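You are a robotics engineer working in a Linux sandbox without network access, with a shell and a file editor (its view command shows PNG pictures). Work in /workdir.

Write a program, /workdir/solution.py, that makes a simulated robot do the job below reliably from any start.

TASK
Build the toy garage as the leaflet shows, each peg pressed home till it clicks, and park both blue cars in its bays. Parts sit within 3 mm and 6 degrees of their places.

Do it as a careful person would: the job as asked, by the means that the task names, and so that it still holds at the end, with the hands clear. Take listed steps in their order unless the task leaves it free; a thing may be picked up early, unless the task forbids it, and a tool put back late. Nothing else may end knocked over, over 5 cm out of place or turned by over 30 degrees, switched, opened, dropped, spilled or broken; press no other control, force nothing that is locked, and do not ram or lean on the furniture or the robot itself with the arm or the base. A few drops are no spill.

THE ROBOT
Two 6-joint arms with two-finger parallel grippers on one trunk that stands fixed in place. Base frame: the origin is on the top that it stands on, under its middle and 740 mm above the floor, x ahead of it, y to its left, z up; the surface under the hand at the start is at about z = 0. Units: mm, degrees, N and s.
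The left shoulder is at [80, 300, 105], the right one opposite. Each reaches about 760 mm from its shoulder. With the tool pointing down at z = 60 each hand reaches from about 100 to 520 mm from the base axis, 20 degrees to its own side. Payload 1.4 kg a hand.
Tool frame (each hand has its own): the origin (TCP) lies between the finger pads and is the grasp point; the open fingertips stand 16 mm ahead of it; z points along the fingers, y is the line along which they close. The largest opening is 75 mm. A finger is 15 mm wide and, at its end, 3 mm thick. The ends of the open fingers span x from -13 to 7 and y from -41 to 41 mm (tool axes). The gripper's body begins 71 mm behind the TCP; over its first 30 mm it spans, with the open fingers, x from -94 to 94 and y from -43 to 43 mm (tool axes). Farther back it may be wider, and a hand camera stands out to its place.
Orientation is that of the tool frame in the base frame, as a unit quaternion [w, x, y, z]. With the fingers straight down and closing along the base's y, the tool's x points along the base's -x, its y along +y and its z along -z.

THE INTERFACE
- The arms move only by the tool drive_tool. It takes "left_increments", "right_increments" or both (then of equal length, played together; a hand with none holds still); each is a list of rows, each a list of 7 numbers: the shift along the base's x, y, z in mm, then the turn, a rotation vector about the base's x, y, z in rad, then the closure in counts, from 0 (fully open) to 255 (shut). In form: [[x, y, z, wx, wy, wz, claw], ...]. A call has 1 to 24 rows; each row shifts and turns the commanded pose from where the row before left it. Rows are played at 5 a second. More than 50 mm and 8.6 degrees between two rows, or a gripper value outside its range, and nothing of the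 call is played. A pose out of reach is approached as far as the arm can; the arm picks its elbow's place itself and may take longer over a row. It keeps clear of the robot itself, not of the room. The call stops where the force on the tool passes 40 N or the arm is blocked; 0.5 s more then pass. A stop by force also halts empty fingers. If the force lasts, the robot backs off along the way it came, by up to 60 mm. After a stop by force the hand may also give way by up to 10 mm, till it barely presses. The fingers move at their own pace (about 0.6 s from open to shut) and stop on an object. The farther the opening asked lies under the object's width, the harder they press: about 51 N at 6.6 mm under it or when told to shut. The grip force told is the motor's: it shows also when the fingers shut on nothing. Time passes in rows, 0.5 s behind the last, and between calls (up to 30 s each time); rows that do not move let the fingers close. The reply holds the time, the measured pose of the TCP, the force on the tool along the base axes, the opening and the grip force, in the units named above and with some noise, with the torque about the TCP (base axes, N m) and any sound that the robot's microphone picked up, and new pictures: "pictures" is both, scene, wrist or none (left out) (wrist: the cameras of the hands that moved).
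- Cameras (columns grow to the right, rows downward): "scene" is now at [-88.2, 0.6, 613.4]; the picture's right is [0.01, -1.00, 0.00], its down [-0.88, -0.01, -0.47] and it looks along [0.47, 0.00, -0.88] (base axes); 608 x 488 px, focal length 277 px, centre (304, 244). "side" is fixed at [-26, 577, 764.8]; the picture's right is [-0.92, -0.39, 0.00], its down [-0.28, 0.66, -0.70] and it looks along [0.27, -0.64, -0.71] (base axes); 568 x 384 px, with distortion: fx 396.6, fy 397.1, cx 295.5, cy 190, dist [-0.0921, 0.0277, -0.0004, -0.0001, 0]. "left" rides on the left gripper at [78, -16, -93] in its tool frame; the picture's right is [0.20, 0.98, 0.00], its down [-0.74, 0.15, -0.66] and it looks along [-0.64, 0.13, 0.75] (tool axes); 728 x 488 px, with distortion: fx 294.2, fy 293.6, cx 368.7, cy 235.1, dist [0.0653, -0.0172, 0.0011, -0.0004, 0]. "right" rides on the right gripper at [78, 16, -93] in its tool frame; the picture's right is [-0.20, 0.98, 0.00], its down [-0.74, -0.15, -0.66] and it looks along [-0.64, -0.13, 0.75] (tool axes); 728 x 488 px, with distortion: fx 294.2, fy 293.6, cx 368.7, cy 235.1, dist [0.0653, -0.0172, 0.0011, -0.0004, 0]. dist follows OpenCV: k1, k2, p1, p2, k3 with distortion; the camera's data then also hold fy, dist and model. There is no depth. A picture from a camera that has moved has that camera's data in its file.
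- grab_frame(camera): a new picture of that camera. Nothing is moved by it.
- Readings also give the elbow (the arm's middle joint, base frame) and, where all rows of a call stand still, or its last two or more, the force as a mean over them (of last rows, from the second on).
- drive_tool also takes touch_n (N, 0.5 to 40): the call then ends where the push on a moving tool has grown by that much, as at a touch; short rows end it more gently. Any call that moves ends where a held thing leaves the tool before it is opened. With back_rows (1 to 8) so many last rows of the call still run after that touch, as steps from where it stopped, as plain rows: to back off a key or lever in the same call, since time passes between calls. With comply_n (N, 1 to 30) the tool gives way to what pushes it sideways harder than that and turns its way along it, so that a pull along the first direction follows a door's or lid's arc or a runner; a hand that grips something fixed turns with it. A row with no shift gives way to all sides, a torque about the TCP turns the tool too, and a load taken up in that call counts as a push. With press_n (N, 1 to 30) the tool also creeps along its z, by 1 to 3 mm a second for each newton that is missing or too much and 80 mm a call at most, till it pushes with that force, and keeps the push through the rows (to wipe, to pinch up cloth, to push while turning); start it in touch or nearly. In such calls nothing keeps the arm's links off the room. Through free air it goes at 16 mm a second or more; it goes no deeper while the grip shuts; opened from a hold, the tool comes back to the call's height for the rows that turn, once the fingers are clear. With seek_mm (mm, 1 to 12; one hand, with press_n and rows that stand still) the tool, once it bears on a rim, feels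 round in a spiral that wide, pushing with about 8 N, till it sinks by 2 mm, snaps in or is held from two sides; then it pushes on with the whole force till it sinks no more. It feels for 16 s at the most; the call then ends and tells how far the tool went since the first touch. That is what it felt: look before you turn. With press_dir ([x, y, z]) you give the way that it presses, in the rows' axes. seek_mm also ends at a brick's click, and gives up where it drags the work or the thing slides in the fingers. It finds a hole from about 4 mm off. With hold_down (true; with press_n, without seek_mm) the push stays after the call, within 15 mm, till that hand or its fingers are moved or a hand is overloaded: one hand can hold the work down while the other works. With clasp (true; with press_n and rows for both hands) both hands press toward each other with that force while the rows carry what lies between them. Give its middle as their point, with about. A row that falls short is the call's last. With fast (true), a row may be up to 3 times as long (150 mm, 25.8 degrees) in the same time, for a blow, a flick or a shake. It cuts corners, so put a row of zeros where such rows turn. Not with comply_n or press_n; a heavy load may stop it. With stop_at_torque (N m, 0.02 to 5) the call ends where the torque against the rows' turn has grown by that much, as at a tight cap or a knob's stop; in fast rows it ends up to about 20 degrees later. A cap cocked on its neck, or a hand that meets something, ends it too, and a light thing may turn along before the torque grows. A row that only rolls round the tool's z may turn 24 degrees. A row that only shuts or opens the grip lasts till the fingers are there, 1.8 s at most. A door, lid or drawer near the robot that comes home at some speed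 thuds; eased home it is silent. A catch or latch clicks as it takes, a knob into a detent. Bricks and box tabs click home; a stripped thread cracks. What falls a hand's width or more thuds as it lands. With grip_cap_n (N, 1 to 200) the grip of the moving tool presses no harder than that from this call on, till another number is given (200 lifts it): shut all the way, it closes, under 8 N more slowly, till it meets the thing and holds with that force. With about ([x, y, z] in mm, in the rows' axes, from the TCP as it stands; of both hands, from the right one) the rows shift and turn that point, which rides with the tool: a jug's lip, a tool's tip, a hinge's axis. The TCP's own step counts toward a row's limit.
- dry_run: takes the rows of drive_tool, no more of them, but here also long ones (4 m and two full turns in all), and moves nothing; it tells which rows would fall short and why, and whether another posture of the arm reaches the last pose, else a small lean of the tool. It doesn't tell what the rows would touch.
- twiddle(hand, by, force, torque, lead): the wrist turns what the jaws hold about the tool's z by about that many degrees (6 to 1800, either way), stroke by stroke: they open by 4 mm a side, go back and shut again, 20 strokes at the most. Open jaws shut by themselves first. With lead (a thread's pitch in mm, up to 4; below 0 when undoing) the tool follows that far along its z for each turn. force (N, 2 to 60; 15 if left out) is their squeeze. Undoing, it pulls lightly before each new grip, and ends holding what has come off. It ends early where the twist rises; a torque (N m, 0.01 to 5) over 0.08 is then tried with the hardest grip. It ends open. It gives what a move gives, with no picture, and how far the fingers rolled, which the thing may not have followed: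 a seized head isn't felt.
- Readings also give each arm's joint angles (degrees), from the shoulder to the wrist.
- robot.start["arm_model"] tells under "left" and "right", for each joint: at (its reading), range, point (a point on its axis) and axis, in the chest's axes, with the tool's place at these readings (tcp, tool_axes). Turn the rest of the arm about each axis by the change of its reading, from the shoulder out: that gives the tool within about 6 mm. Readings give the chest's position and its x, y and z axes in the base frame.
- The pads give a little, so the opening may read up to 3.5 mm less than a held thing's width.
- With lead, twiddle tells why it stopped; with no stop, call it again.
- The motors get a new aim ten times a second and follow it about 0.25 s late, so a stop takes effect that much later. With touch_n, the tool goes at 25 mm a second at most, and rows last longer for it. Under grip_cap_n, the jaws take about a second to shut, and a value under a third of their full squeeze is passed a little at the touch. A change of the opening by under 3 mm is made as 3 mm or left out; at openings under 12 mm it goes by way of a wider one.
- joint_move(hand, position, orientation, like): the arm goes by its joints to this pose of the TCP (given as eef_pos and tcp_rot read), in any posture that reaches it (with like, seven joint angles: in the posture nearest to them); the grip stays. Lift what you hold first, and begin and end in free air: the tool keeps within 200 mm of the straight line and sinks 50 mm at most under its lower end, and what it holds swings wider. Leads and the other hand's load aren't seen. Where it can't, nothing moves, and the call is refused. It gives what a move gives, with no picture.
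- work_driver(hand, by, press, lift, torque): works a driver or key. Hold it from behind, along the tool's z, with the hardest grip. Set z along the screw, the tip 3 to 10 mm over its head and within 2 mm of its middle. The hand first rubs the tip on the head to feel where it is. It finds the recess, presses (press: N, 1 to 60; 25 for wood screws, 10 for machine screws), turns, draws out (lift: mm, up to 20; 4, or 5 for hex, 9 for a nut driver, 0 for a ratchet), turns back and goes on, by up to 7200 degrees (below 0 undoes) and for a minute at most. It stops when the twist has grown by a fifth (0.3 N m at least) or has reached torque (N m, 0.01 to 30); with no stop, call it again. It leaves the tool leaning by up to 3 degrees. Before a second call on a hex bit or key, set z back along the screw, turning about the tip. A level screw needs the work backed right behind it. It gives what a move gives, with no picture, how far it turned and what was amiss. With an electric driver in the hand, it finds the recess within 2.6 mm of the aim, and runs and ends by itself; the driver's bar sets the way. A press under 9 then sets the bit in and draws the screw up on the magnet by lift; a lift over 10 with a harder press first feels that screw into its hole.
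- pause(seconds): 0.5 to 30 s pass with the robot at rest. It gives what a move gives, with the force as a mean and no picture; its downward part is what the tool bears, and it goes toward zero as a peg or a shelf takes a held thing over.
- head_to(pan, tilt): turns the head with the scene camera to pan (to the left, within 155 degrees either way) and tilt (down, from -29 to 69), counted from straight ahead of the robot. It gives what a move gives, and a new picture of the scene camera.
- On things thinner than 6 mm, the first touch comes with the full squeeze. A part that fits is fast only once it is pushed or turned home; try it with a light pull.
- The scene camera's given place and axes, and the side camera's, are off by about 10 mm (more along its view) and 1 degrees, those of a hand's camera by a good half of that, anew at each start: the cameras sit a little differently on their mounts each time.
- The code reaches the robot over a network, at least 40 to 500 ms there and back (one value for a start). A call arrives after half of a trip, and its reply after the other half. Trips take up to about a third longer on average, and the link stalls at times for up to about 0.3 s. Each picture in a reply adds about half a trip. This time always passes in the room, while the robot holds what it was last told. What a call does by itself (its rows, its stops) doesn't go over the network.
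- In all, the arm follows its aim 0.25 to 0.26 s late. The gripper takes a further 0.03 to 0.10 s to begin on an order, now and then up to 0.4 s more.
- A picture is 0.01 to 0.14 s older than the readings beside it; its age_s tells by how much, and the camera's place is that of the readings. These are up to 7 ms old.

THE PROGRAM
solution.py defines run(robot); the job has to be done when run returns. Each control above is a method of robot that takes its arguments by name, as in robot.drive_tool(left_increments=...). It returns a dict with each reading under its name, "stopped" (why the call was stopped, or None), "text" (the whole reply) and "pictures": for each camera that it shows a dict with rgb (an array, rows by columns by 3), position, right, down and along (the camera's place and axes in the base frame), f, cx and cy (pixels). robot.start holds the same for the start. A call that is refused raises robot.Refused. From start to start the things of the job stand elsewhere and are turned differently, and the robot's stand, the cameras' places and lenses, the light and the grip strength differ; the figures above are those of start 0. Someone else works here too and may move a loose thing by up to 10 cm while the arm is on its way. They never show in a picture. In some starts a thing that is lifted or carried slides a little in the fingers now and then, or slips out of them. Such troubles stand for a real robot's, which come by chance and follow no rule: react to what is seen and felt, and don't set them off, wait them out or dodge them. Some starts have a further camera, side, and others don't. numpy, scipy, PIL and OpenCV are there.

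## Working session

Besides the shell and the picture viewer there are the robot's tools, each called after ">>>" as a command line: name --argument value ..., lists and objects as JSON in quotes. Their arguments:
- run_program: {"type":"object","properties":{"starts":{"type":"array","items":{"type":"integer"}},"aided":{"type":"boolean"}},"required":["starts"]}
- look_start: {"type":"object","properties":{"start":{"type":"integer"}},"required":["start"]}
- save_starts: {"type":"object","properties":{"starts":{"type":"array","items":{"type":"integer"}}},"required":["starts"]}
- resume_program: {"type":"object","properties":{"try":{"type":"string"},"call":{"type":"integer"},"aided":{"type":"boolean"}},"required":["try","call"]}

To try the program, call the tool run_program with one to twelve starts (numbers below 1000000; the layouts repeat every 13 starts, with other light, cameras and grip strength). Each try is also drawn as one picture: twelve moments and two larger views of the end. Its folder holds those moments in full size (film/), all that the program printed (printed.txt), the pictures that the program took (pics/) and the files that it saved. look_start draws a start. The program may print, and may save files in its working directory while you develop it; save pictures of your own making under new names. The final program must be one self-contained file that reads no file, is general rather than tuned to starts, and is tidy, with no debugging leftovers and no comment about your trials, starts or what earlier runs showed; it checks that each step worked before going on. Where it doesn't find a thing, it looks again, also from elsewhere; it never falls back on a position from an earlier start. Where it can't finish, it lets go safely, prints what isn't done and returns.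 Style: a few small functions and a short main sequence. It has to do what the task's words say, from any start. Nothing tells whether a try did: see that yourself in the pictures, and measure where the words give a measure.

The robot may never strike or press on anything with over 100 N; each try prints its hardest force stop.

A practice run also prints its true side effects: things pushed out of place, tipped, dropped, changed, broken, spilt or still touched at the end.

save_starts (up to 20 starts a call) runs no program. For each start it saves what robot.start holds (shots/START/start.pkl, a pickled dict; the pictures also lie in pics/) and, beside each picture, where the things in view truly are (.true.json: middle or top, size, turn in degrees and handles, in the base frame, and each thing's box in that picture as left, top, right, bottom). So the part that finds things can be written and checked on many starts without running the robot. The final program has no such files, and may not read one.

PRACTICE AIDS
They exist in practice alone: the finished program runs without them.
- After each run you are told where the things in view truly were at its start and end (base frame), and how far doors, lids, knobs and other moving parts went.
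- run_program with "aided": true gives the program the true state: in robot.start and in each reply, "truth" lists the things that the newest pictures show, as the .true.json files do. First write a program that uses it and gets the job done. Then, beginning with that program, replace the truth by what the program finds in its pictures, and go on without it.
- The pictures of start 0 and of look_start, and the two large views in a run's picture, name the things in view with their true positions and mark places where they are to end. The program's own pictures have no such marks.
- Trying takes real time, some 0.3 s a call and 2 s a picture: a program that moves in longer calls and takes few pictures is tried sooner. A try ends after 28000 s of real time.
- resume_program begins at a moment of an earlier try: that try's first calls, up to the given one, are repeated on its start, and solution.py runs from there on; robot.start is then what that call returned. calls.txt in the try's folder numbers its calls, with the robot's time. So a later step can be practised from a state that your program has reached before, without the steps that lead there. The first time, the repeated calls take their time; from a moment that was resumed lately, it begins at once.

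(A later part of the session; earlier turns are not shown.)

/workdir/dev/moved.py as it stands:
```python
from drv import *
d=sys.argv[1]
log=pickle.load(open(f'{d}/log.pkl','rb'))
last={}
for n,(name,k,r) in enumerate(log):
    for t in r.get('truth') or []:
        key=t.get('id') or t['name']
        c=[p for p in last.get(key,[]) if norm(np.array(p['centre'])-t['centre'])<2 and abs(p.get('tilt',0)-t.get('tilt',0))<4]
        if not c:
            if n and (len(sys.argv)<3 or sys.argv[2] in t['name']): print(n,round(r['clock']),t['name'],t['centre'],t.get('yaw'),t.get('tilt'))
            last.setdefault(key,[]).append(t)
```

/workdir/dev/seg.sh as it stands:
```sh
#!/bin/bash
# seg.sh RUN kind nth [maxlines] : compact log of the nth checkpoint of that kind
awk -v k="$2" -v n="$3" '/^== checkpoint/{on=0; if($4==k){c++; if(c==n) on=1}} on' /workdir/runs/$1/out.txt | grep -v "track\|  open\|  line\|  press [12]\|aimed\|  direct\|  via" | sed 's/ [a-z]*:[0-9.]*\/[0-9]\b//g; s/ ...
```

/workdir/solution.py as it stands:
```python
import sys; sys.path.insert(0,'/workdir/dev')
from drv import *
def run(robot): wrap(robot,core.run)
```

View /workdir/tmp/m.png

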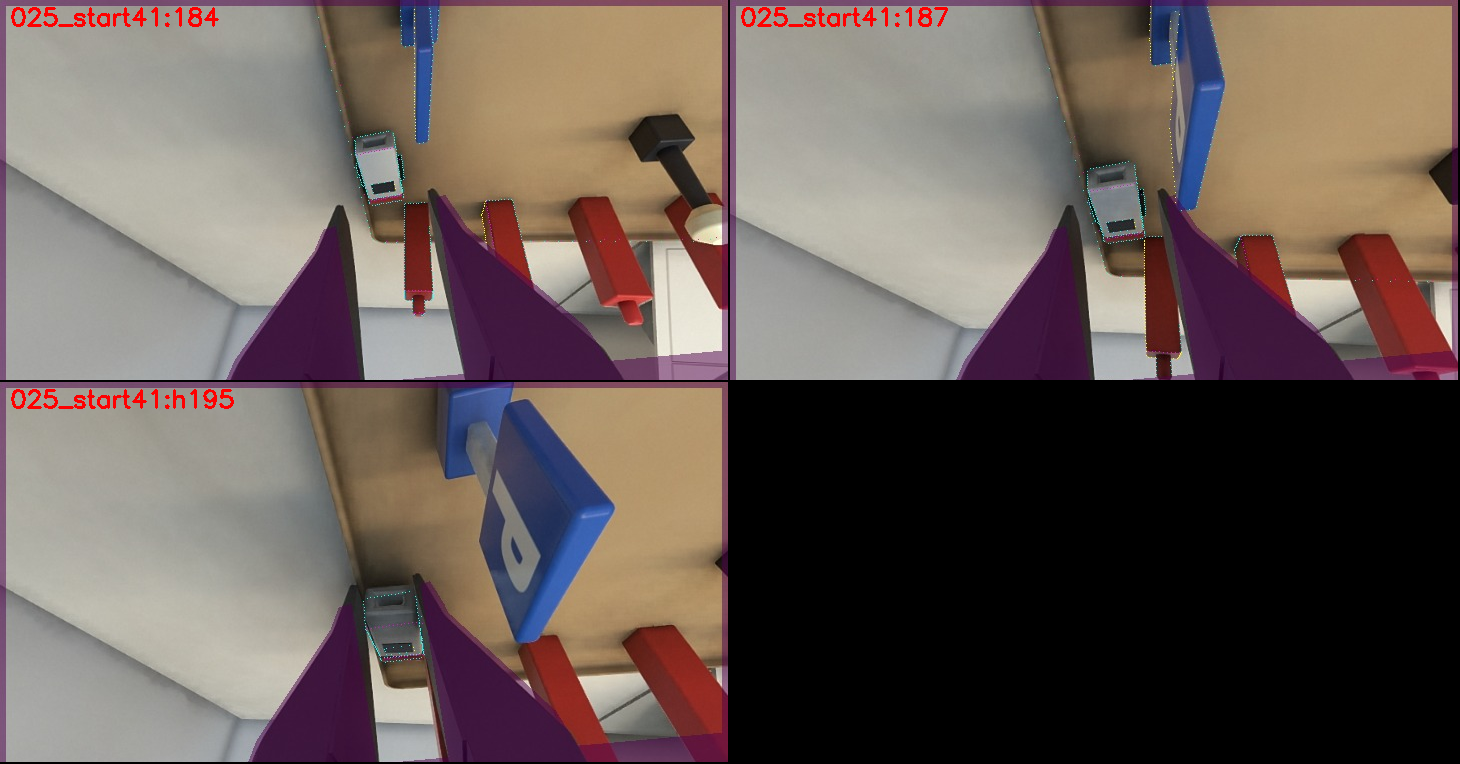

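```bash
cd /workdir/dev && cat ../runs/02[345]*/out.txt | grep "^  gap" | awk '{printf "%d %.1f\n",$3,$2-$3}' | sort -n -k1,1 -k2,2 | awk '{a[$1]=a[$1]" "$2; n[$1]++} END{for(k in a){m=split(a[k],x," "); print k, "n="m, x[1], x[int(m*.1)+1], x[int(m/2)+1], x[int(m*.9)+1], x[m-1], x[m]}}' | sort -n; ./seg.sh 025_start31 ramp 1 24; ./seg.sh 025_start31 ramp 4 16;  tail -22 ../runs/025_start45/out.txt | cut -c1-160 | grep -v "^    \|^  File" ; python moved.py ../runs/025_start45 ramp
```

```text
4 n=10 -1.0 -1.0 -0.9 -0.9 -0.9 -0.9
9 n=44 -1.2 -1.0 -0.9 -0.5 -0.5 -0.5
10 n=37 -0.8 -0.8 -0.8 -0.6 -0.6 -0.6
13 n=21 -1.1 -0.8 -0.6 -0.3 2.8 6.1
14 n=52 -1.2 -1.0 -0.7 -0.6 -0.5 -0.5
15 n=3 -2.1 -2.1 -0.5 -0.4 -0.5 -0.4
16 n=43 -1.7 -1.7 -1.6 -0.9 -0.9 -0.8
18 n=186 -18.0 -1.0 -0.9 -0.7 3.8 7.5
22 n=34 -1.2 -0.9 -0.9 -0.4 3.4 3.9
23 n=14 -1.3 -1.2 -1.0 -0.9 -0.9 -0.9
24 n=46 -1.4 -1.3 -1.2 -1.0 -0.8 -0.8
25 n=1 0.7 0.7 0.7 0.7  0.7
27 n=24 -1.3 -1.2 -1.1 -1.0 -1.0 -0.8
28 n=9 -1.1 -1.1 -1.0 -0.8 -1.0 -0.8
30 n=59 0.6 0.7 0.8 1.1 3.2 3.7
32 n=17 -1.4 -1.4 -1.2 -0.9 -0.9 6.9
42 n=18 -42.0 -10.3 -7.6 -1.4 -1.4 -1.0
45 n=17 -1.0 -1.0 -0.8 -0.7 -0.7 -0.7
48 n=54 -1.0 -1.0 -0.6 1.7 5.0 7.0
66 n=3 -1.7 -1.7 -1.5 -1.4 -1.5 -1.4
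== checkpoint 491 ramp cpu 129 clock 988.5
pick ramp [224.91 506.94 47.44] left (np.int64(48), np.int64(61)) [0.13 0.58 -0.81]
 [499] look left [1.78 0.7 -2.73 -0.29 0.79 -0.14] ramp:0.87/126 
 [502] look left [1.38 0.39 0.18 0.49 0.61 -0.27] ramp:0.85/128 
 at grasp [0.39 1.08 -0.53 -0.12 0.03 -0.09] [0.4 -0.2 -0.5]
 gap 49.1 48 [0.2 -0.3 -0.1]
 [513] load left 0.73 slid [0.09 -0.39 0.07 -0.13 0.33 0.11] truth-mine [-4.73 -5.68 0.2 ] tilt 1/63
hand over 42 [-46.58 -1.46 105.84 41.33 5.85 36.7 ]
 [518] load left 0.82 slid [-0.12 -0.38 0.25 -0.39 0.33 0.07] truth-mine [1.6 3.7 -0.65] tilt 32/58
 [522] look right [10.68 1.56 0.57 -0.12 1.29 0.17] ramp:0.29/152
the right hand does not see what it is to take
== checkpoint 558 ramp cpu 141 clock 1122.0
pick ramp [256.23 494.22 83.49] left (np.int64(48), np.int64(61)) [0.02 -0. -1. ]
 [564] look left [-5.46 5.01 3.33 0.02 -0.9 0.92] ramp:0.46/96 
 [567] look left [-4.29 -0.36 -0.85 -0.48 1.29 0.53] ramp:0.42/101 
a ramp is not where it was
 search [260. 498.55 15. ] 1 {'ramp': 1} 0
 search [287.66 474.58 64.26] 1 {'ramp': 1} 1
 search [287.49 474.47 64.66] 1 {'ramp': 1} 1
 search [310.48 484.99 59.84] 1 {'ramp': 1} 1
ValueError: not enough values to unpack (expected 3, got 0)

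cpu 126.015070452 447
438 709 garage ramp [191.0, 528.0, 28.0] -90.0 90
439 710 garage ramp [188.0, 505.0, 28.0] -92.0 90
```

```bash
cd /workdir; ls; wc -l src/*; cat build.py
```

```text
build.py
dev
mont.py
pics
runs
shots
solution.py
src
start0
tmp
    90 src/a_geom.py
   206 src/b_parts.py
   222 src/c_arm.py
   272 src/d_view.py
   181 src/e_find.py
   167 src/f_room.py
   202 src/g_plan.py
   182 src/h_survey.py
   478 src/i_skills.py
    87 src/j_main.py
  2087 total
import glob,sys,re
src=''.join(open(f).read() for f in sorted(glob.glob('/workdir/src/?_*.py')))
open('/workdir/dev/core.py','w').write(src)
if len(sys.argv)>1:
    out=''.join(l for l in src.splitlines(True) if not l.rstrip().endswith('#dbg'))
    open('/workdir/solution.py' if sys.argv[1]=='x' else sys.argv[1],'w').write(out.rstrip()+'\n')
```

```bash
cd /workdir; cat src/j_main.py; cat src/i_skills.py
```

```text
# ---------------------------------------------------------------- the job

def on_deck(x, y):
    return shift(x - 61, y, 90)


# The leaflet's steps: a kind of part and its seats on the base.
STEPS = [(PUMP, [shift(x, 0, 14) for x in (-85, -37)]),
         (PILLAR, [shift(x, y, 14) for x in (-122, 0) for y in (-68, 68)]),
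         (DECK, [shift(-61, 0, 84)]),
         (RAMP, [shift(76.1, 0, 14)]),
         (SIGN, [on_deck(-62, 0)]),
         (LAMP, [on_deck(-62, y) for y in (-41, 41)]),
         (CAR, [on_deck(0, y) for y in (-34, 34)]),
         (RAIL, [on_deck(0, y) for y in (-73, 73)])]


def jobs(bench):
    """The seats that are still empty, in the leaflet's order; within a step, the far ones first."""
    built = np.array([part.place[:3, 3] for part in bench.parts if part.carrier is bench.base] + [np.zeros(3)])
    return [(shape, seat) for shape, seats in STEPS for seat in sorted(seats, key=lambda s: -(bench.base.pose @ s)[X, 3])
            if norm(built - seat[:3, 3]).min() > 1]


def check_cars(bench):
    """Looks once more at the cars, which nothing holds in their bays."""
    for car in [part for part in bench.parts if part.shape is CAR]:
        for view in look_anywhere(bench, car.centre, []):
            check_car(bench, view, car, car.place)


def look_round(bench):
    """Surveys the table, a second and a third time if need be."""
    for _ in range(2):
        try:
            return survey(bench)
        except Trouble as mishap:
            print(mishap)
    return survey(bench)


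def build(bench):
    """Mounts one part after the other, recovering from mishaps."""
    trouble, checked = None, False
    while not checked:
        left = len(jobs(bench))
        try:
            if trouble:
                recover(bench, trouble)
            if left:
                dbg_mark(bench, jobs(bench)[0][0].name)  #dbg
                mount(bench, *jobs(bench)[0])
            else:
                check_cars(bench)
                checked = True
            trouble, bench.mishaps, bench.tried = None, 0, []
        except Trouble as mishap:
            print(mishap)
            trouble, bench.mishaps, bench.patience = mishap, bench.mishaps + 1, bench.patience - 1
            if bench.mishaps > 8 or not bench.patience:
                raise


def withdraw(bench):
    """Lays down what is still held and takes both hands away from the garage."""
    for arm in sorted(bench.arms, key=lambda arm: -abs(arm.lagging - arm.parked).max()):
        for _ in range(3):
            try:
                get_clear(bench, arm)
                if arm.load:
                    set_aside(bench, arm)
                bench.park(arm)
                break
            except Trouble as mishap:
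                print(mishap)


def run(robot):
    bench = Bench(robot)
    try:
        look_round(bench)
        build(bench)
        print('The garage is built and both cars are parked.')
    except Trouble as trouble:
        print(f'Giving up: {trouble}. Not in place:', ', '.join(shape.name for shape, _ in jobs(bench)) if bench.base else 'all')
    if bench.base:
        withdraw(bench)
# ---------------------------------------------------------------- handling parts

HELD = np.array([3, 0.5, 3, 0.7, 4, 0.7])
STILL_HELD = np.array([0.7, 0.4, 0.7, 0.5, 1, 0.5])
SEEN_HELD = np.array([3, 2, 3, 1, 3, 1])
RESTING = np.array([1, 1, 1, 0.7, 0.7, 1.5])
SLIDING = np.array([1.5, 1.5, 0.01, 0.01, 0.01, 1])
PARKED_CAR = np.array([3, 3, 0.5, 0.3, 0.3, 4])
ASTRAY = np.array([3, 3, 3, 0.6, 0.6, 0.6])


class Gone(Trouble):
    """A part is not where or how it was taken to be, and has to be looked for again."""

    def __init__(self, part, sign='is not where it was'):
        super().__init__(f'a {part.shape.name} {sign}')
        self.part = part


def agreement(found):
    """Above zero if the outlines were mostly found."""
    return sum((share - 0.45) * count for part, (share, count) in found.items() if part.shape not in TRAYS)


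def bearings(bench, view, marks, rough=False):
    """Corrects the reckoning of the arm that took the view, and the marks' places, by the best of several fits.

    Returns the share found of each mark's outline, and the number of samples looked for.
    """
    shown = [part for part in marks if view.shows(apply(part.pose, part.shape.points[:60])).mean() > 0.1]
    doubts = {part: FIXED if part.carrier else SLIDING if part.shape in (BASE, *TRAYS) else RESTING for part in shown}
    solid, places, fits = [part for part in shown if part.shape not in TRAYS] or shown, [part.place for part in shown], []

    def restore(slack, fitted=places):
        view.place(slack)
        for part, place in zip(shown, fitted):
            part.place = place

    def fit(slack, reaches, spread=None):
        restore(slack)
        if spread:
            align(view, solid, spread)
        found = adjust([view], doubts, bench.parts, reaches, slack=ASTRAY)
        close, sought = sum(Sighting(view, part, bench.parts, 2).closeness for part in solid)
        fits.append(((close - norm(view.slack / ASTRAY) ** 2 / 6) / (sought + 1), found, view.slack, [part.place for part in shown]))

    if not shown:
        return {}
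    fit(np.zeros(6), (6, 4, 2.5, 2))
    fit(np.zeros(6), (20, 14, 9, 6, 4, 2.5, 2))
    if rough:
        fit(np.zeros(6), (12, 8, 5, 3, 2), [5, 5, 5, 1, 1, 1])
    for nearer in (-6, 6):
        fit(max(fits, key=first)[2] + np.r_[nearer * view.arm.camera[:3, Z], 0, 0, 0], (14, 9, 6, 4, 2.5, 2))
    _, found, slack, fitted = max(fits, key=first)
    restore(slack, fitted)
    dbg_view(bench, view, found)  #dbg
    if agreement(found) > 0:
        view.arm.drift, places = view.tool @ inv(view.arm.pose) @ view.arm.drift, fitted
    restore(np.zeros(6), places)
    return found


def check_load(bench, arm, views=(), doubts=STILL_HELD):
    """Finds how the part sits in the hand, from the views or else from a new one of the hand's own camera."""
    load, views, spread = arm.load, views or [bench.look(arm)], HELD
    if any(view.arm is arm for view in views):
        slid = load.place @ arm.grasp
        load.place = twist(np.r_[slid[:3, 3], rotvec(slid)] * [1, 0, 1, 0, 1, 0]) @ inv(arm.grasp)
    else:
        doubts = spread = SEEN_HELD
    fit = arm.gap > 1.5 and track(views, load, doubts, spread, bench.parts)
    dbg_load(bench, arm, views, fit)  #dbg
    if fit < 0.4:
        raise Gone(load)


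def opening(bench, arm, tool, gap):
    """How wide to open for a grasp: wider than needed, where there is room for it."""
    q, other = arm.solve(tool @ BACK_OFF, LEAN), bench.other(arm).lagging
    room = np.array([bench.clearance(arm, q, hand_balls(gap + 6 * k), 0, other=other).min() for k in range(6)])
    return min(75, gap + 6 * max(0, (np.minimum.accumulate(room) > min(room[0], 2.5) - 0.5).sum() - 3))


def sight(bench, arm, part, marks, rough):
    """Makes sure where the part lies from the hand that is to take it."""
    view = bench.look(arm)
    found = bearings(bench, view, marks, rough)
    if part.carrier:
        if agreement(found) < 0 and found[part][1] > 25:
            track([view], part, SEEN_HELD, SEEN_HELD * [1, 1, 1, 1, 3, 1], bench.parts)
            raise Trouble(f'the {arm.name} hand does not see what it is to take')
    elif track([view], part, LOOSE / 2, LOOSE, bench.parts) < 0.5:
        raise Gone(part)
    for mark, (share, count) in found.items():
        if count > 80 and share < 0.2 and mark.shape in KIT and mark is not part and not bench.mishaps:
            raise Gone(mark.carrier or mark)


def take(bench, arm, part, grip, marks):
    """Brings the open hand round the part, looking twice on the way, and shuts it."""
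    grasp, width, arm.leeway = grip
    arm.open(opening(bench, arm, part.pose @ grasp, arm.leeway))
    dbg('  open', arm.gap, arm.leeway)  #dbg
    bench.travel(arm, arm.solve(part.pose @ grasp @ BACK_OFF[3], LEAN), min(part.lowest, 4))
    for rough, ahead, allowed in ((True, BACK_OFF[1], 4), (False, EYE, 2.5)):
        sight(bench, arm, part, marks, rough)
        if not rough:
            arm.settle(part.pose @ grasp @ BACK_OFF[1], (0, 0, 10), [2.5, 2.5, 4, 4, 4, 4], tries=2)
        arm.line(part.pose @ grasp @ ahead)
        dbg('  line', six(inv(part.pose @ grasp @ ahead) @ arm.pose), arm.force)  #dbg
        if norm(arm.force) > TOUCH and norm((inv(part.pose @ grasp @ ahead) @ arm.pose)[:3, 3]) > allowed + 1.5:
            arm.line(arm.pose @ BACK_OFF[2], must=False)
            raise Trouble(f'the {arm.name} hand has met something')
    arm.settle(part.pose @ grasp, (0, 0, 5), [1.5, 1.5, 1.5, 3, 3, 3])
    dbg('  at grasp', six(inv(part.pose @ grasp) @ arm.pose), arm.force)  #dbg
    arm.relax()
    place = inv(arm.pose) @ part.pose
    arm.shut()
    dbg('  gap', arm.gap, width, arm.force)  #dbg
    if not max(1.5, 0.6 * width - 1) < arm.gap < width + 3:
        let_go(arm)
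        raise Trouble(f'the {arm.name} hand has missed') if part.carrier else Gone(part)
    arm.load, arm.grasp, part.carrier, part.place = part, grasp, arm, place


def let_go(arm):
    """Opens the hand a little and draws it back."""
    arm.load = None
    arm.open(arm.leeway)
    arm.line(arm.pose @ BACK_OFF[3], must=False)


def fetch(bench, shape, seat):
    """Picks up whichever loose part of that kind suits the seat best, but first one that lies on the garage."""
    loose = [part for part in bench.parts if part.shape is shape and not part.carrier]
    if not loose:
        raise Trouble(f'no {shape.name} is to be seen')
    part, arm, grip = choose_pick(bench, [part for part in loose if part.lowest > 10] or loose, bench.base.pose @ seat)
    dbg('pick', part.shape.name, part.centre, arm.name, grip[1:], (part.pose @ grip[0])[:3, 2])  #dbg
    bench.park(bench.other(arm))
    part.source = part.pose
    bench.tried.append((arm, part.pose @ grip[0]))
    marks = [mark for mark in bench.parts if norm(mark.centre - part.centre) < max(130, mark.shape.radius + 30)]
    take(bench, arm, part, grip, marks)
    arm.line(raised(arm.pose, 35), must=False)
    check_load(bench, arm, doubts=HELD / 2)
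    return part


def hand_over(bench, part, grip, posture):
    giver, taker = part.carrier, bench.other(part.carrier)
    dbg('hand over', grip[1], posture)  #dbg
    bench.park(taker)
    bench.travel(giver, posture)
    check_load(bench, giver)
    take(bench, taker, part, grip, [part])
    let_go(giver)
    bench.park(giver)
    check_load(bench, taker, doubts=HELD / 2)


def pass_on(bench, part, seat):
    """Passes the part from hand to hand till it is held so that it can be seated. Returns the seat, turned to suit."""
    for hand_overs in (3, 2, 1, 0):
        arm = part.carrier
        direct = seat_costs(bench, arm, part, bench.base.pose @ seat, inv(part.place)[None], np.array([arm.leeway]))[:, 0]
        dbg('  direct', arm.name, direct)  #dbg
        if direct.min() < HAND_OVER_COST + 1 or not hand_overs:
            break
        costs = costs_to_go(bench, part, bench.base.pose @ seat, hand_overs - 1)[int(arm is bench.arms[0])]
        costs += GRASPS[part.shape].meeting(inv(part.place), arm.leeway) + bench.rng.random(len(costs)) * bench.mishaps
        cost, grip, posture = choose_hand_over(bench, part, costs)
        dbg('  via', costs.min(), cost)  #dbg
        if cost >= direct.min():
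            break
        hand_over(bench, part, grip, posture)
    if not np.isfinite(direct.min()):
        raise Gone(part, 'cannot be seated as it is held')
    return seat @ part.shape.turns[direct.argmin()]


def set_aside(bench, arm):
    """Lays what the hand holds back where it came from or on a free spot near it, if need be as it hangs."""
    part, count = arm.load, 2000
    hanging = shift(*-part.centre[:2], -part.lowest) @ part.pose
    kinds = bench.rng.integers(len(part.shape.rests) + 1, size=count)
    spots = bench.rng.uniform([130, bench.middle - 420, 4], [430, bench.middle + 420, 4], (count, 3))
    poses = shift(*spots.T) @ turn(Z, bench.rng.uniform(0, 360, count)) @ np.array([hanging, *part.shape.rests])[kinds]
    poses[0], kinds[0] = raised(part.source, 2), 1
    costs = norm(poses[:, :3, 3] - part.source[:3, 3]) / 100 + 20 * (kinds == 0)
    for other in bench.parts:
        if other is not part:
            room = np.minimum(other.shape.solids.distance(apply(inv(other.pose) @ poses, part.shape.points[:90])).min(1),
                              part.shape.solids.distance(apply(inv(poses) @ other.pose, other.shape.points[:40])).min(1))
            costs += 10 * np.maximum((1.5 if other.shape in TRAYS else 12) - room, 0)
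    corners = apply(poses, part.shape.box)
    feet = np.min([norm(corners[..., :2] - a.foot[:2, 3]).min(1) - 100 for a in bench.arms], 0)
    costs += 10 * np.maximum(20 - np.minimum(feet, bench.room.distance(apply(poses, part.shape.points[:90])).min(1)), 0) * (
        np.arange(count) > 0)
    tools = poses @ inv(part.place)
    costs += stop_costs(bench, arm, part, tools, np.full(count, arm.leeway), 2)[0]
    if not np.isfinite(costs.min()):
        raise Trouble(f'there is no room to lay the {part.shape.name} down')
    bench.park(bench.other(arm))
    bench.travel(arm, arm.solve(raised(tools[costs.argmin()], 35), LEAN))
    for height in range(20, -10, -4):
        if arm.force[Z] < 3:
            arm.line(raised(tools[costs.argmin()], height), must=False)
    arm.relax()
    part.attach(None)
    let_go(arm)


def push(arm, tool, point, forces):
    """Pushes ever harder, straight down, from that pose of the tool. Tells whether something has snapped home."""
    q = arm.solve(tool)
    try:
        for force in forces:
            if 'snap' not in arm.heard:
                arm.drive([q + arm.sag + strain(arm.frames(q), apply(tool, point), -force * UPRIGHT)], 2)
                dbg('  press', force, apply(arm.pose, point) - apply(tool, point), arm.force)  #dbg
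    except Trouble as stop:
        print(stop)
    arm.drive([q + arm.sag])
    return 'snap' in arm.heard


PEG_HEIGHT = {PUMP: 9, PILLAR: 10, DECK: 12, RAMP: 9, SIGN: 9, LAMP: 9, RAIL: 8, CAR: 2}
STAND_OFF = 3
SHOULDER = np.eye(6)[1]


class Seating:
    """Bringing a held part into its seat. bias: by how much the seat is taken to be off where it is seen."""

    def __init__(self, bench, part, seat):
        self.bench, self.part, self.seat, self.arm, self.bias = bench, part, seat, part.carrier, np.zeros(3)
        self.contact, self.lookers, self.presses = PEG_HEIGHT[part.shape], [self.arm], 0
        self.marks = [p for p in bench.parts if bench.base in (p, p.carrier) and (p.place[Z, 3] > 80) == (seat[Z, 3] > 85)]

    @property
    def home(self):
        """The tool's pose when the part is seated."""
        return shift(*self.bias) @ self.bench.base.pose @ self.seat @ inv(self.part.place)

    @property
    def point(self):
        """The socket, in the tool's frame."""
        return apply(self.part.place, self.part.shape.socket)

    @property
    def socket(self):
        return apply(self.arm.pose, self.point)

    @property
    def off(self):
        """How far the socket is from its place."""
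        return self.socket - apply(self.home, self.point)

    def look(self, rough=False):
        views = [self.bench.look(arm) for arm in self.lookers]
        views = [view for view in views if agreement(bearings(self.bench, view, self.marks, rough)) > 5]
        if not views:
            raise Gone(self.bench.base)
        check_load(self.bench, self.arm, views[-1:])
        if len(views) > 1:
            self.cross_check(*views)
        dbg('  off', self.off, rotvec(self.arm.pose @ inv(self.home)))  #dbg

    def cross_check(self, watching, own):
        """Puts the socket where the two views agree, each counting little along its own line of sight."""
        seen, others = Part(self.part.shape, self.part.pose), [part for part in self.bench.parts if part is not self.part]
        fit = track([watching], seen, ASTRAY, ASTRAY, others)
        if fit > 0.55:
            sights = unit(np.array([view.pose[:3, 3] for view in (watching, own)]) - self.socket)
            theirs, mine = np.eye(3) - 0.95 * sights[:, None] * sights[..., None]
            miss = apply(seen.pose, self.part.shape.socket) - self.socket
            self.arm.drift = shift(*np.linalg.solve(theirs + mine, theirs @ miss)) @ self.arm.drift
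            dbg('      cross', round(fit, 2), miss, np.linalg.solve(theirs + mine, theirs @ miss))  #dbg
        dbg_load(self.bench, self.arm, [watching], fit)  #dbg

    def call_watcher(self):
        """Has the other hand look on from another side; for the deck, which hides its seat, that hand alone looks."""
        bench, watcher, socket = self.bench, self.bench.other(self.arm), self.socket
        postures, costs = bench.outlooks(watcher, socket, 30, self.arm.lagging)
        if len(postures):
            watcher.open(75)
            lens, cameras = bench.look(watcher), watcher.frames(postures)[-1] @ watcher.camera
            around = bench.rng.permutation(np.concatenate([apply(mark.pose, mark.shape.points) for mark in self.marks]))
            around = around[norm(around - socket) < self.part.shape.radius + 70]
            points = np.r_[apply(self.part.pose, self.part.shape.points[:50]), around[:50]]
            framed = lens.free[lens.index(apply(inv(cameras), points))] > 160
            own = unit(apply(self.arm.pose, self.arm.camera[:3, 3]) - socket)
            costs += 3 * (unit(cameras[:, :3, 3] - socket) @ own) ** 2 + abs(postures - watcher.lagging).sum(1) / 400
            costs -= bench.clearance(watcher, postures, bench.laden(watcher), -50, other=self.arm.lagging) / 8
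            costs -= 12 * framed.mean(1)
            best = min(np.argsort(costs)[:120], key=lambda k: costs[k] - 12 * (
                framed[k] & bench.unhidden(self.arm, points, cameras[k, :3, 3])).mean())
            dbg('  watcher', len(postures), cameras[best, :3, 3] - socket, framed[best].mean(), bench.unhidden(self.arm, points, cameras[best, :3, 3]).mean())  #dbg
            bench.travel(watcher, postures[best], 30)
            self.lookers = [watcher] if self.part.shape is DECK else [watcher, self.arm]

    def approach(self):
        """Comes to stand just over the seat; the ramp comes from the side, to keep off the deck."""
        aside = shift(*self.bench.base.pose[:3, X] * 16 * (self.part.shape is RAMP))
        self.bench.travel(self.arm, self.arm.solve(aside @ raised(self.home, self.contact + 28), LEAN))
        if self.part.shape is DECK or self.bench.mishaps:
            self.call_watcher()
        self.look(rough=True)
        self.arm.line(raised(self.home, self.contact + STAND_OFF + 2.5))

    def lift(self):
        """Takes the part off whatever it touches."""
        self.arm.line(raised(self.arm.pose, max(self.contact + STAND_OFF + 2 - self.off[Z], 4)))

    def aim(self):
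        """Lines the socket up on the arc that the shoulder alone will take it. Returns its rise per degree."""
        if self.off[Z] < self.contact + 1 or self.arm.force[Z] > TOUCH:
            self.lift()
        arc = jacobian(self.arm.frames(self.arm.lagging), self.socket)[1]
        slant, lean = arc[:2] / arc[Z], min(2, 55 / self.part.shape.radius)
        goal = shift(*slant * (STAND_OFF + self.contact * (self.part.shape is CAR)), self.contact + STAND_OFF) @ self.home
        self.arm.settle(goal, self.point, [0.45, 0.45, 1.5, 1.3 * lean, 1.3 * lean, 0.8 * lean], slant, 4)
        dbg('  aimed', self.bias, self.off, rotvec(self.arm.pose @ inv(self.home)))  #dbg
        return arc[Z]

    def lower(self, height):
        """Aims, then brings the socket down toward that height by the shoulder."""
        arm, rise = self.arm, self.aim()
        strokes = np.linspace(0, (height - self.off[Z]) / rise, 5)[:, None]
        arm.drive(arm.q + arm.sag + SHOULDER * (arm.friction(arm.q) + strokes), 2)
        dbg('  pecked', self.off, arm.force)  #dbg

    def jiggle(self):
        """Rubs the part round on what it has landed on, and looks where that has left it."""
        arm = self.arm
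        circle = turn(Z, np.arange(0, 720, 45))[:, :3, X] * min(2.2, 1 + 0.3 * arm.force[Z])
        arm.drive([*[arm.aim + strain(arm.frames(arm.q), self.socket, force) for force in circle], arm.aim])
        dbg('  jiggled', self.off, arm.force)  #dbg
        if self.off[Z] > self.contact - 4:
            self.look()

    def press(self):
        """Pushes the part down its peg. Tells whether it is home: the deck, which has no catch, when it is low enough."""
        self.bias = self.bias + (self.off - np.clip(self.off, -0.7, 0.7)) * [1, 1, 0]
        self.arm.line(self.home)
        dbg('  down', self.off, self.arm.force)  #dbg
        if self.part.shape is DECK:
            push(self.arm, self.home, self.point, (6, 12))
            self.look()
            return (self.off + self.bias)[Z] < 4 and norm(rotvec(self.arm.pose @ inv(self.home))) < 2.5
        self.presses += 1
        return push(self.arm, self.home, self.point, (10, 17, 22, 27, 31))

    def search(self, tries):
        """Tries where the peg most likely is, by what is seen and by where the part has landed so far."""
        sight = unit(apply(self.lookers[-1].pose, self.lookers[-1].camera[:3, 3]) - self.socket)
        pegs = self.bench.rng.normal(size=(2000, 4)) @ np.r_[0.6 * np.eye(3), [1.7 / len(self.lookers) * sight]]
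        near, odds = abs(pegs[:, None, :2] - pegs[:300, :2]).max(2) < 0.9, np.ones(len(pegs))
        for k in range(tries):
            self.bias = np.average(pegs, 0, odds * near[:, (odds @ near).argmax()]) * (k > 0)
            self.look()
            self.lower(self.contact - 6)
            misses = [self.off + self.bias - pegs]
            if self.off[Z] > self.contact - 4:
                self.jiggle()
                misses.append(self.off + self.bias - pegs)
            if self.off[Z] < self.contact - 3 and self.press():
                return True
            odds *= np.where(abs(np.array(misses)[..., :2]).max(2).min(0) < 1, 0.25, 1)
            odds *= np.exp(-(misses[-1][:, Z] - self.contact) ** 2 / 2) + 0.05
            self.lift()
            if self.presses > 1:
                raise Gone(self.part, 'goes down without a click')
        return False

    def press_home(self):
        self.approach()
        if self.lookers == [self.arm]:
            if self.search(2):
                return
            self.arm.line(raised(self.arm.pose, 6))
            self.call_watcher()
            self.look(rough=True)
        if not self.search(6):
            raise Trouble(f'the {self.part.shape.name} does not go home')

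    def set_down(self):
        self.approach()
        self.look()
        self.lower(-2)
        self.arm.relax()


def check_car(bench, view, car, seat):
    """Counts the car as parked if it is seen to stand well within its bay."""
    bearings(bench, view, [part for part in bench.parts if part.carrier is bench.base and part.shape is not CAR
                           and part.place[Z, 3] > 80], True)
    car.carrier, car.place = bench.base, seat
    fit = track([view], car, PARKED_CAR, PARKED_CAR, bench.parts)
    off = inv(seat) @ car.place
    dbg('  parked', fit, six(off))  #dbg
    if fit < 0.5 or norm(off[:2, 3]) > 2.2 or norm(rotvec(off)) > 4.5:
        car.attach(None)
        raise Gone(car) if fit < 0.5 else Trouble('a car stands askew')
    car.place = seat


def mount(bench, shape, seat):
    """Brings one part of that kind into the seat."""
    part = next((arm.load for arm in bench.arms if arm.load), None) or fetch(bench, shape, seat)
    seat = pass_on(bench, part, seat)
    arm, seating = part.carrier, Seating(bench, part, seat)
    dbg('seat', arm.name, seating.home[:3, 2], six(inv(part.place)))  #dbg
    arm.heard = ''
    try:
        seating.set_down() if shape is CAR else seating.press_home()
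    except Trouble:
        if 'snap' not in arm.heard:
            raise
    if shape is CAR:
        part.attach(None)
        let_go(arm)
        check_car(bench, bench.look(arm), part, seat)
    else:
        part.carrier, part.place = bench.base, seat
        let_go(arm)


def refind_base(bench):
    """Looks for the base again, with all that is built on it."""
    base, views = bench.base, []
    top = max([90] + [part.centre[Z] + part.shape.size[Z] / 2 for part in bench.parts if part.carrier is base])
    for target in apply(base.pose, [(90, 0, 14), (0, 50, 14), (0, -50, 14), (-60, 0, 14)]):
        views += look_anywhere(bench, target, views, top)
    cue = next((part for part in bench.parts if part.shape is DECK and part.carrier is base), base)
    local = inv(base.pose) @ cue.pose
    found = candidates(views, cue.shape, cue.centre - 220, cue.centre + 220, local[Z, 3])
    if not found or found[0][0] < 0.4:
        raise Trouble('the base is not to be seen')
    place = max(found[0][1].place @ turn(Z, [0, 180]), key=lambda pose: pose[:3, X] @ cue.pose[:3, X]) @ inv(local)
    base.place = raised(place, -place[Z, 3])
    adjust(views, {cue: FIXED, base: FLAT}, bench.parts, (12, 8, 5, 3, 2), slack=ASTRAY / 2)


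def get_clear(bench, arm):
    """Draws a hand back that is close to something."""
    if bench.clearance(arm, arm.lagging[None], bench.laden(arm), other=bench.other(arm).lagging)[0] < 12:
        arm.line(raised(arm.pose, 25) if arm.load else arm.pose @ BACK_OFF[2], must=False)


def recover(bench, trouble):
    """Gets the hands free and the picture of the table right again."""
    gone = getattr(trouble, 'part', None)
    for arm in bench.arms:
        if arm.load:
            arm.drive(still=3)
            if arm.gap < 1.5:
                gone, arm.load = arm.load, None
                gone.attach(None)
        if not arm.load and arm.claw == 255:
            arm.open(arm.leeway)
    for arm in sorted(bench.arms, key=lambda arm: bool(arm.load)):
        get_clear(bench, arm)
        if arm.load and (arm.load is gone or bench.mishaps % 3 == 0):
            set_aside(bench, arm)
    if gone is bench.base:
        refind_base(bench)
    elif gone in bench.parts:
        bench.parts.remove(gone)
    if missing(bench):
        search(bench, [], (gone or bench.base).centre * [1, 1, 0])
    for arm in bench.arms:
        if bench.other(arm).load:
            bench.park(arm)
```

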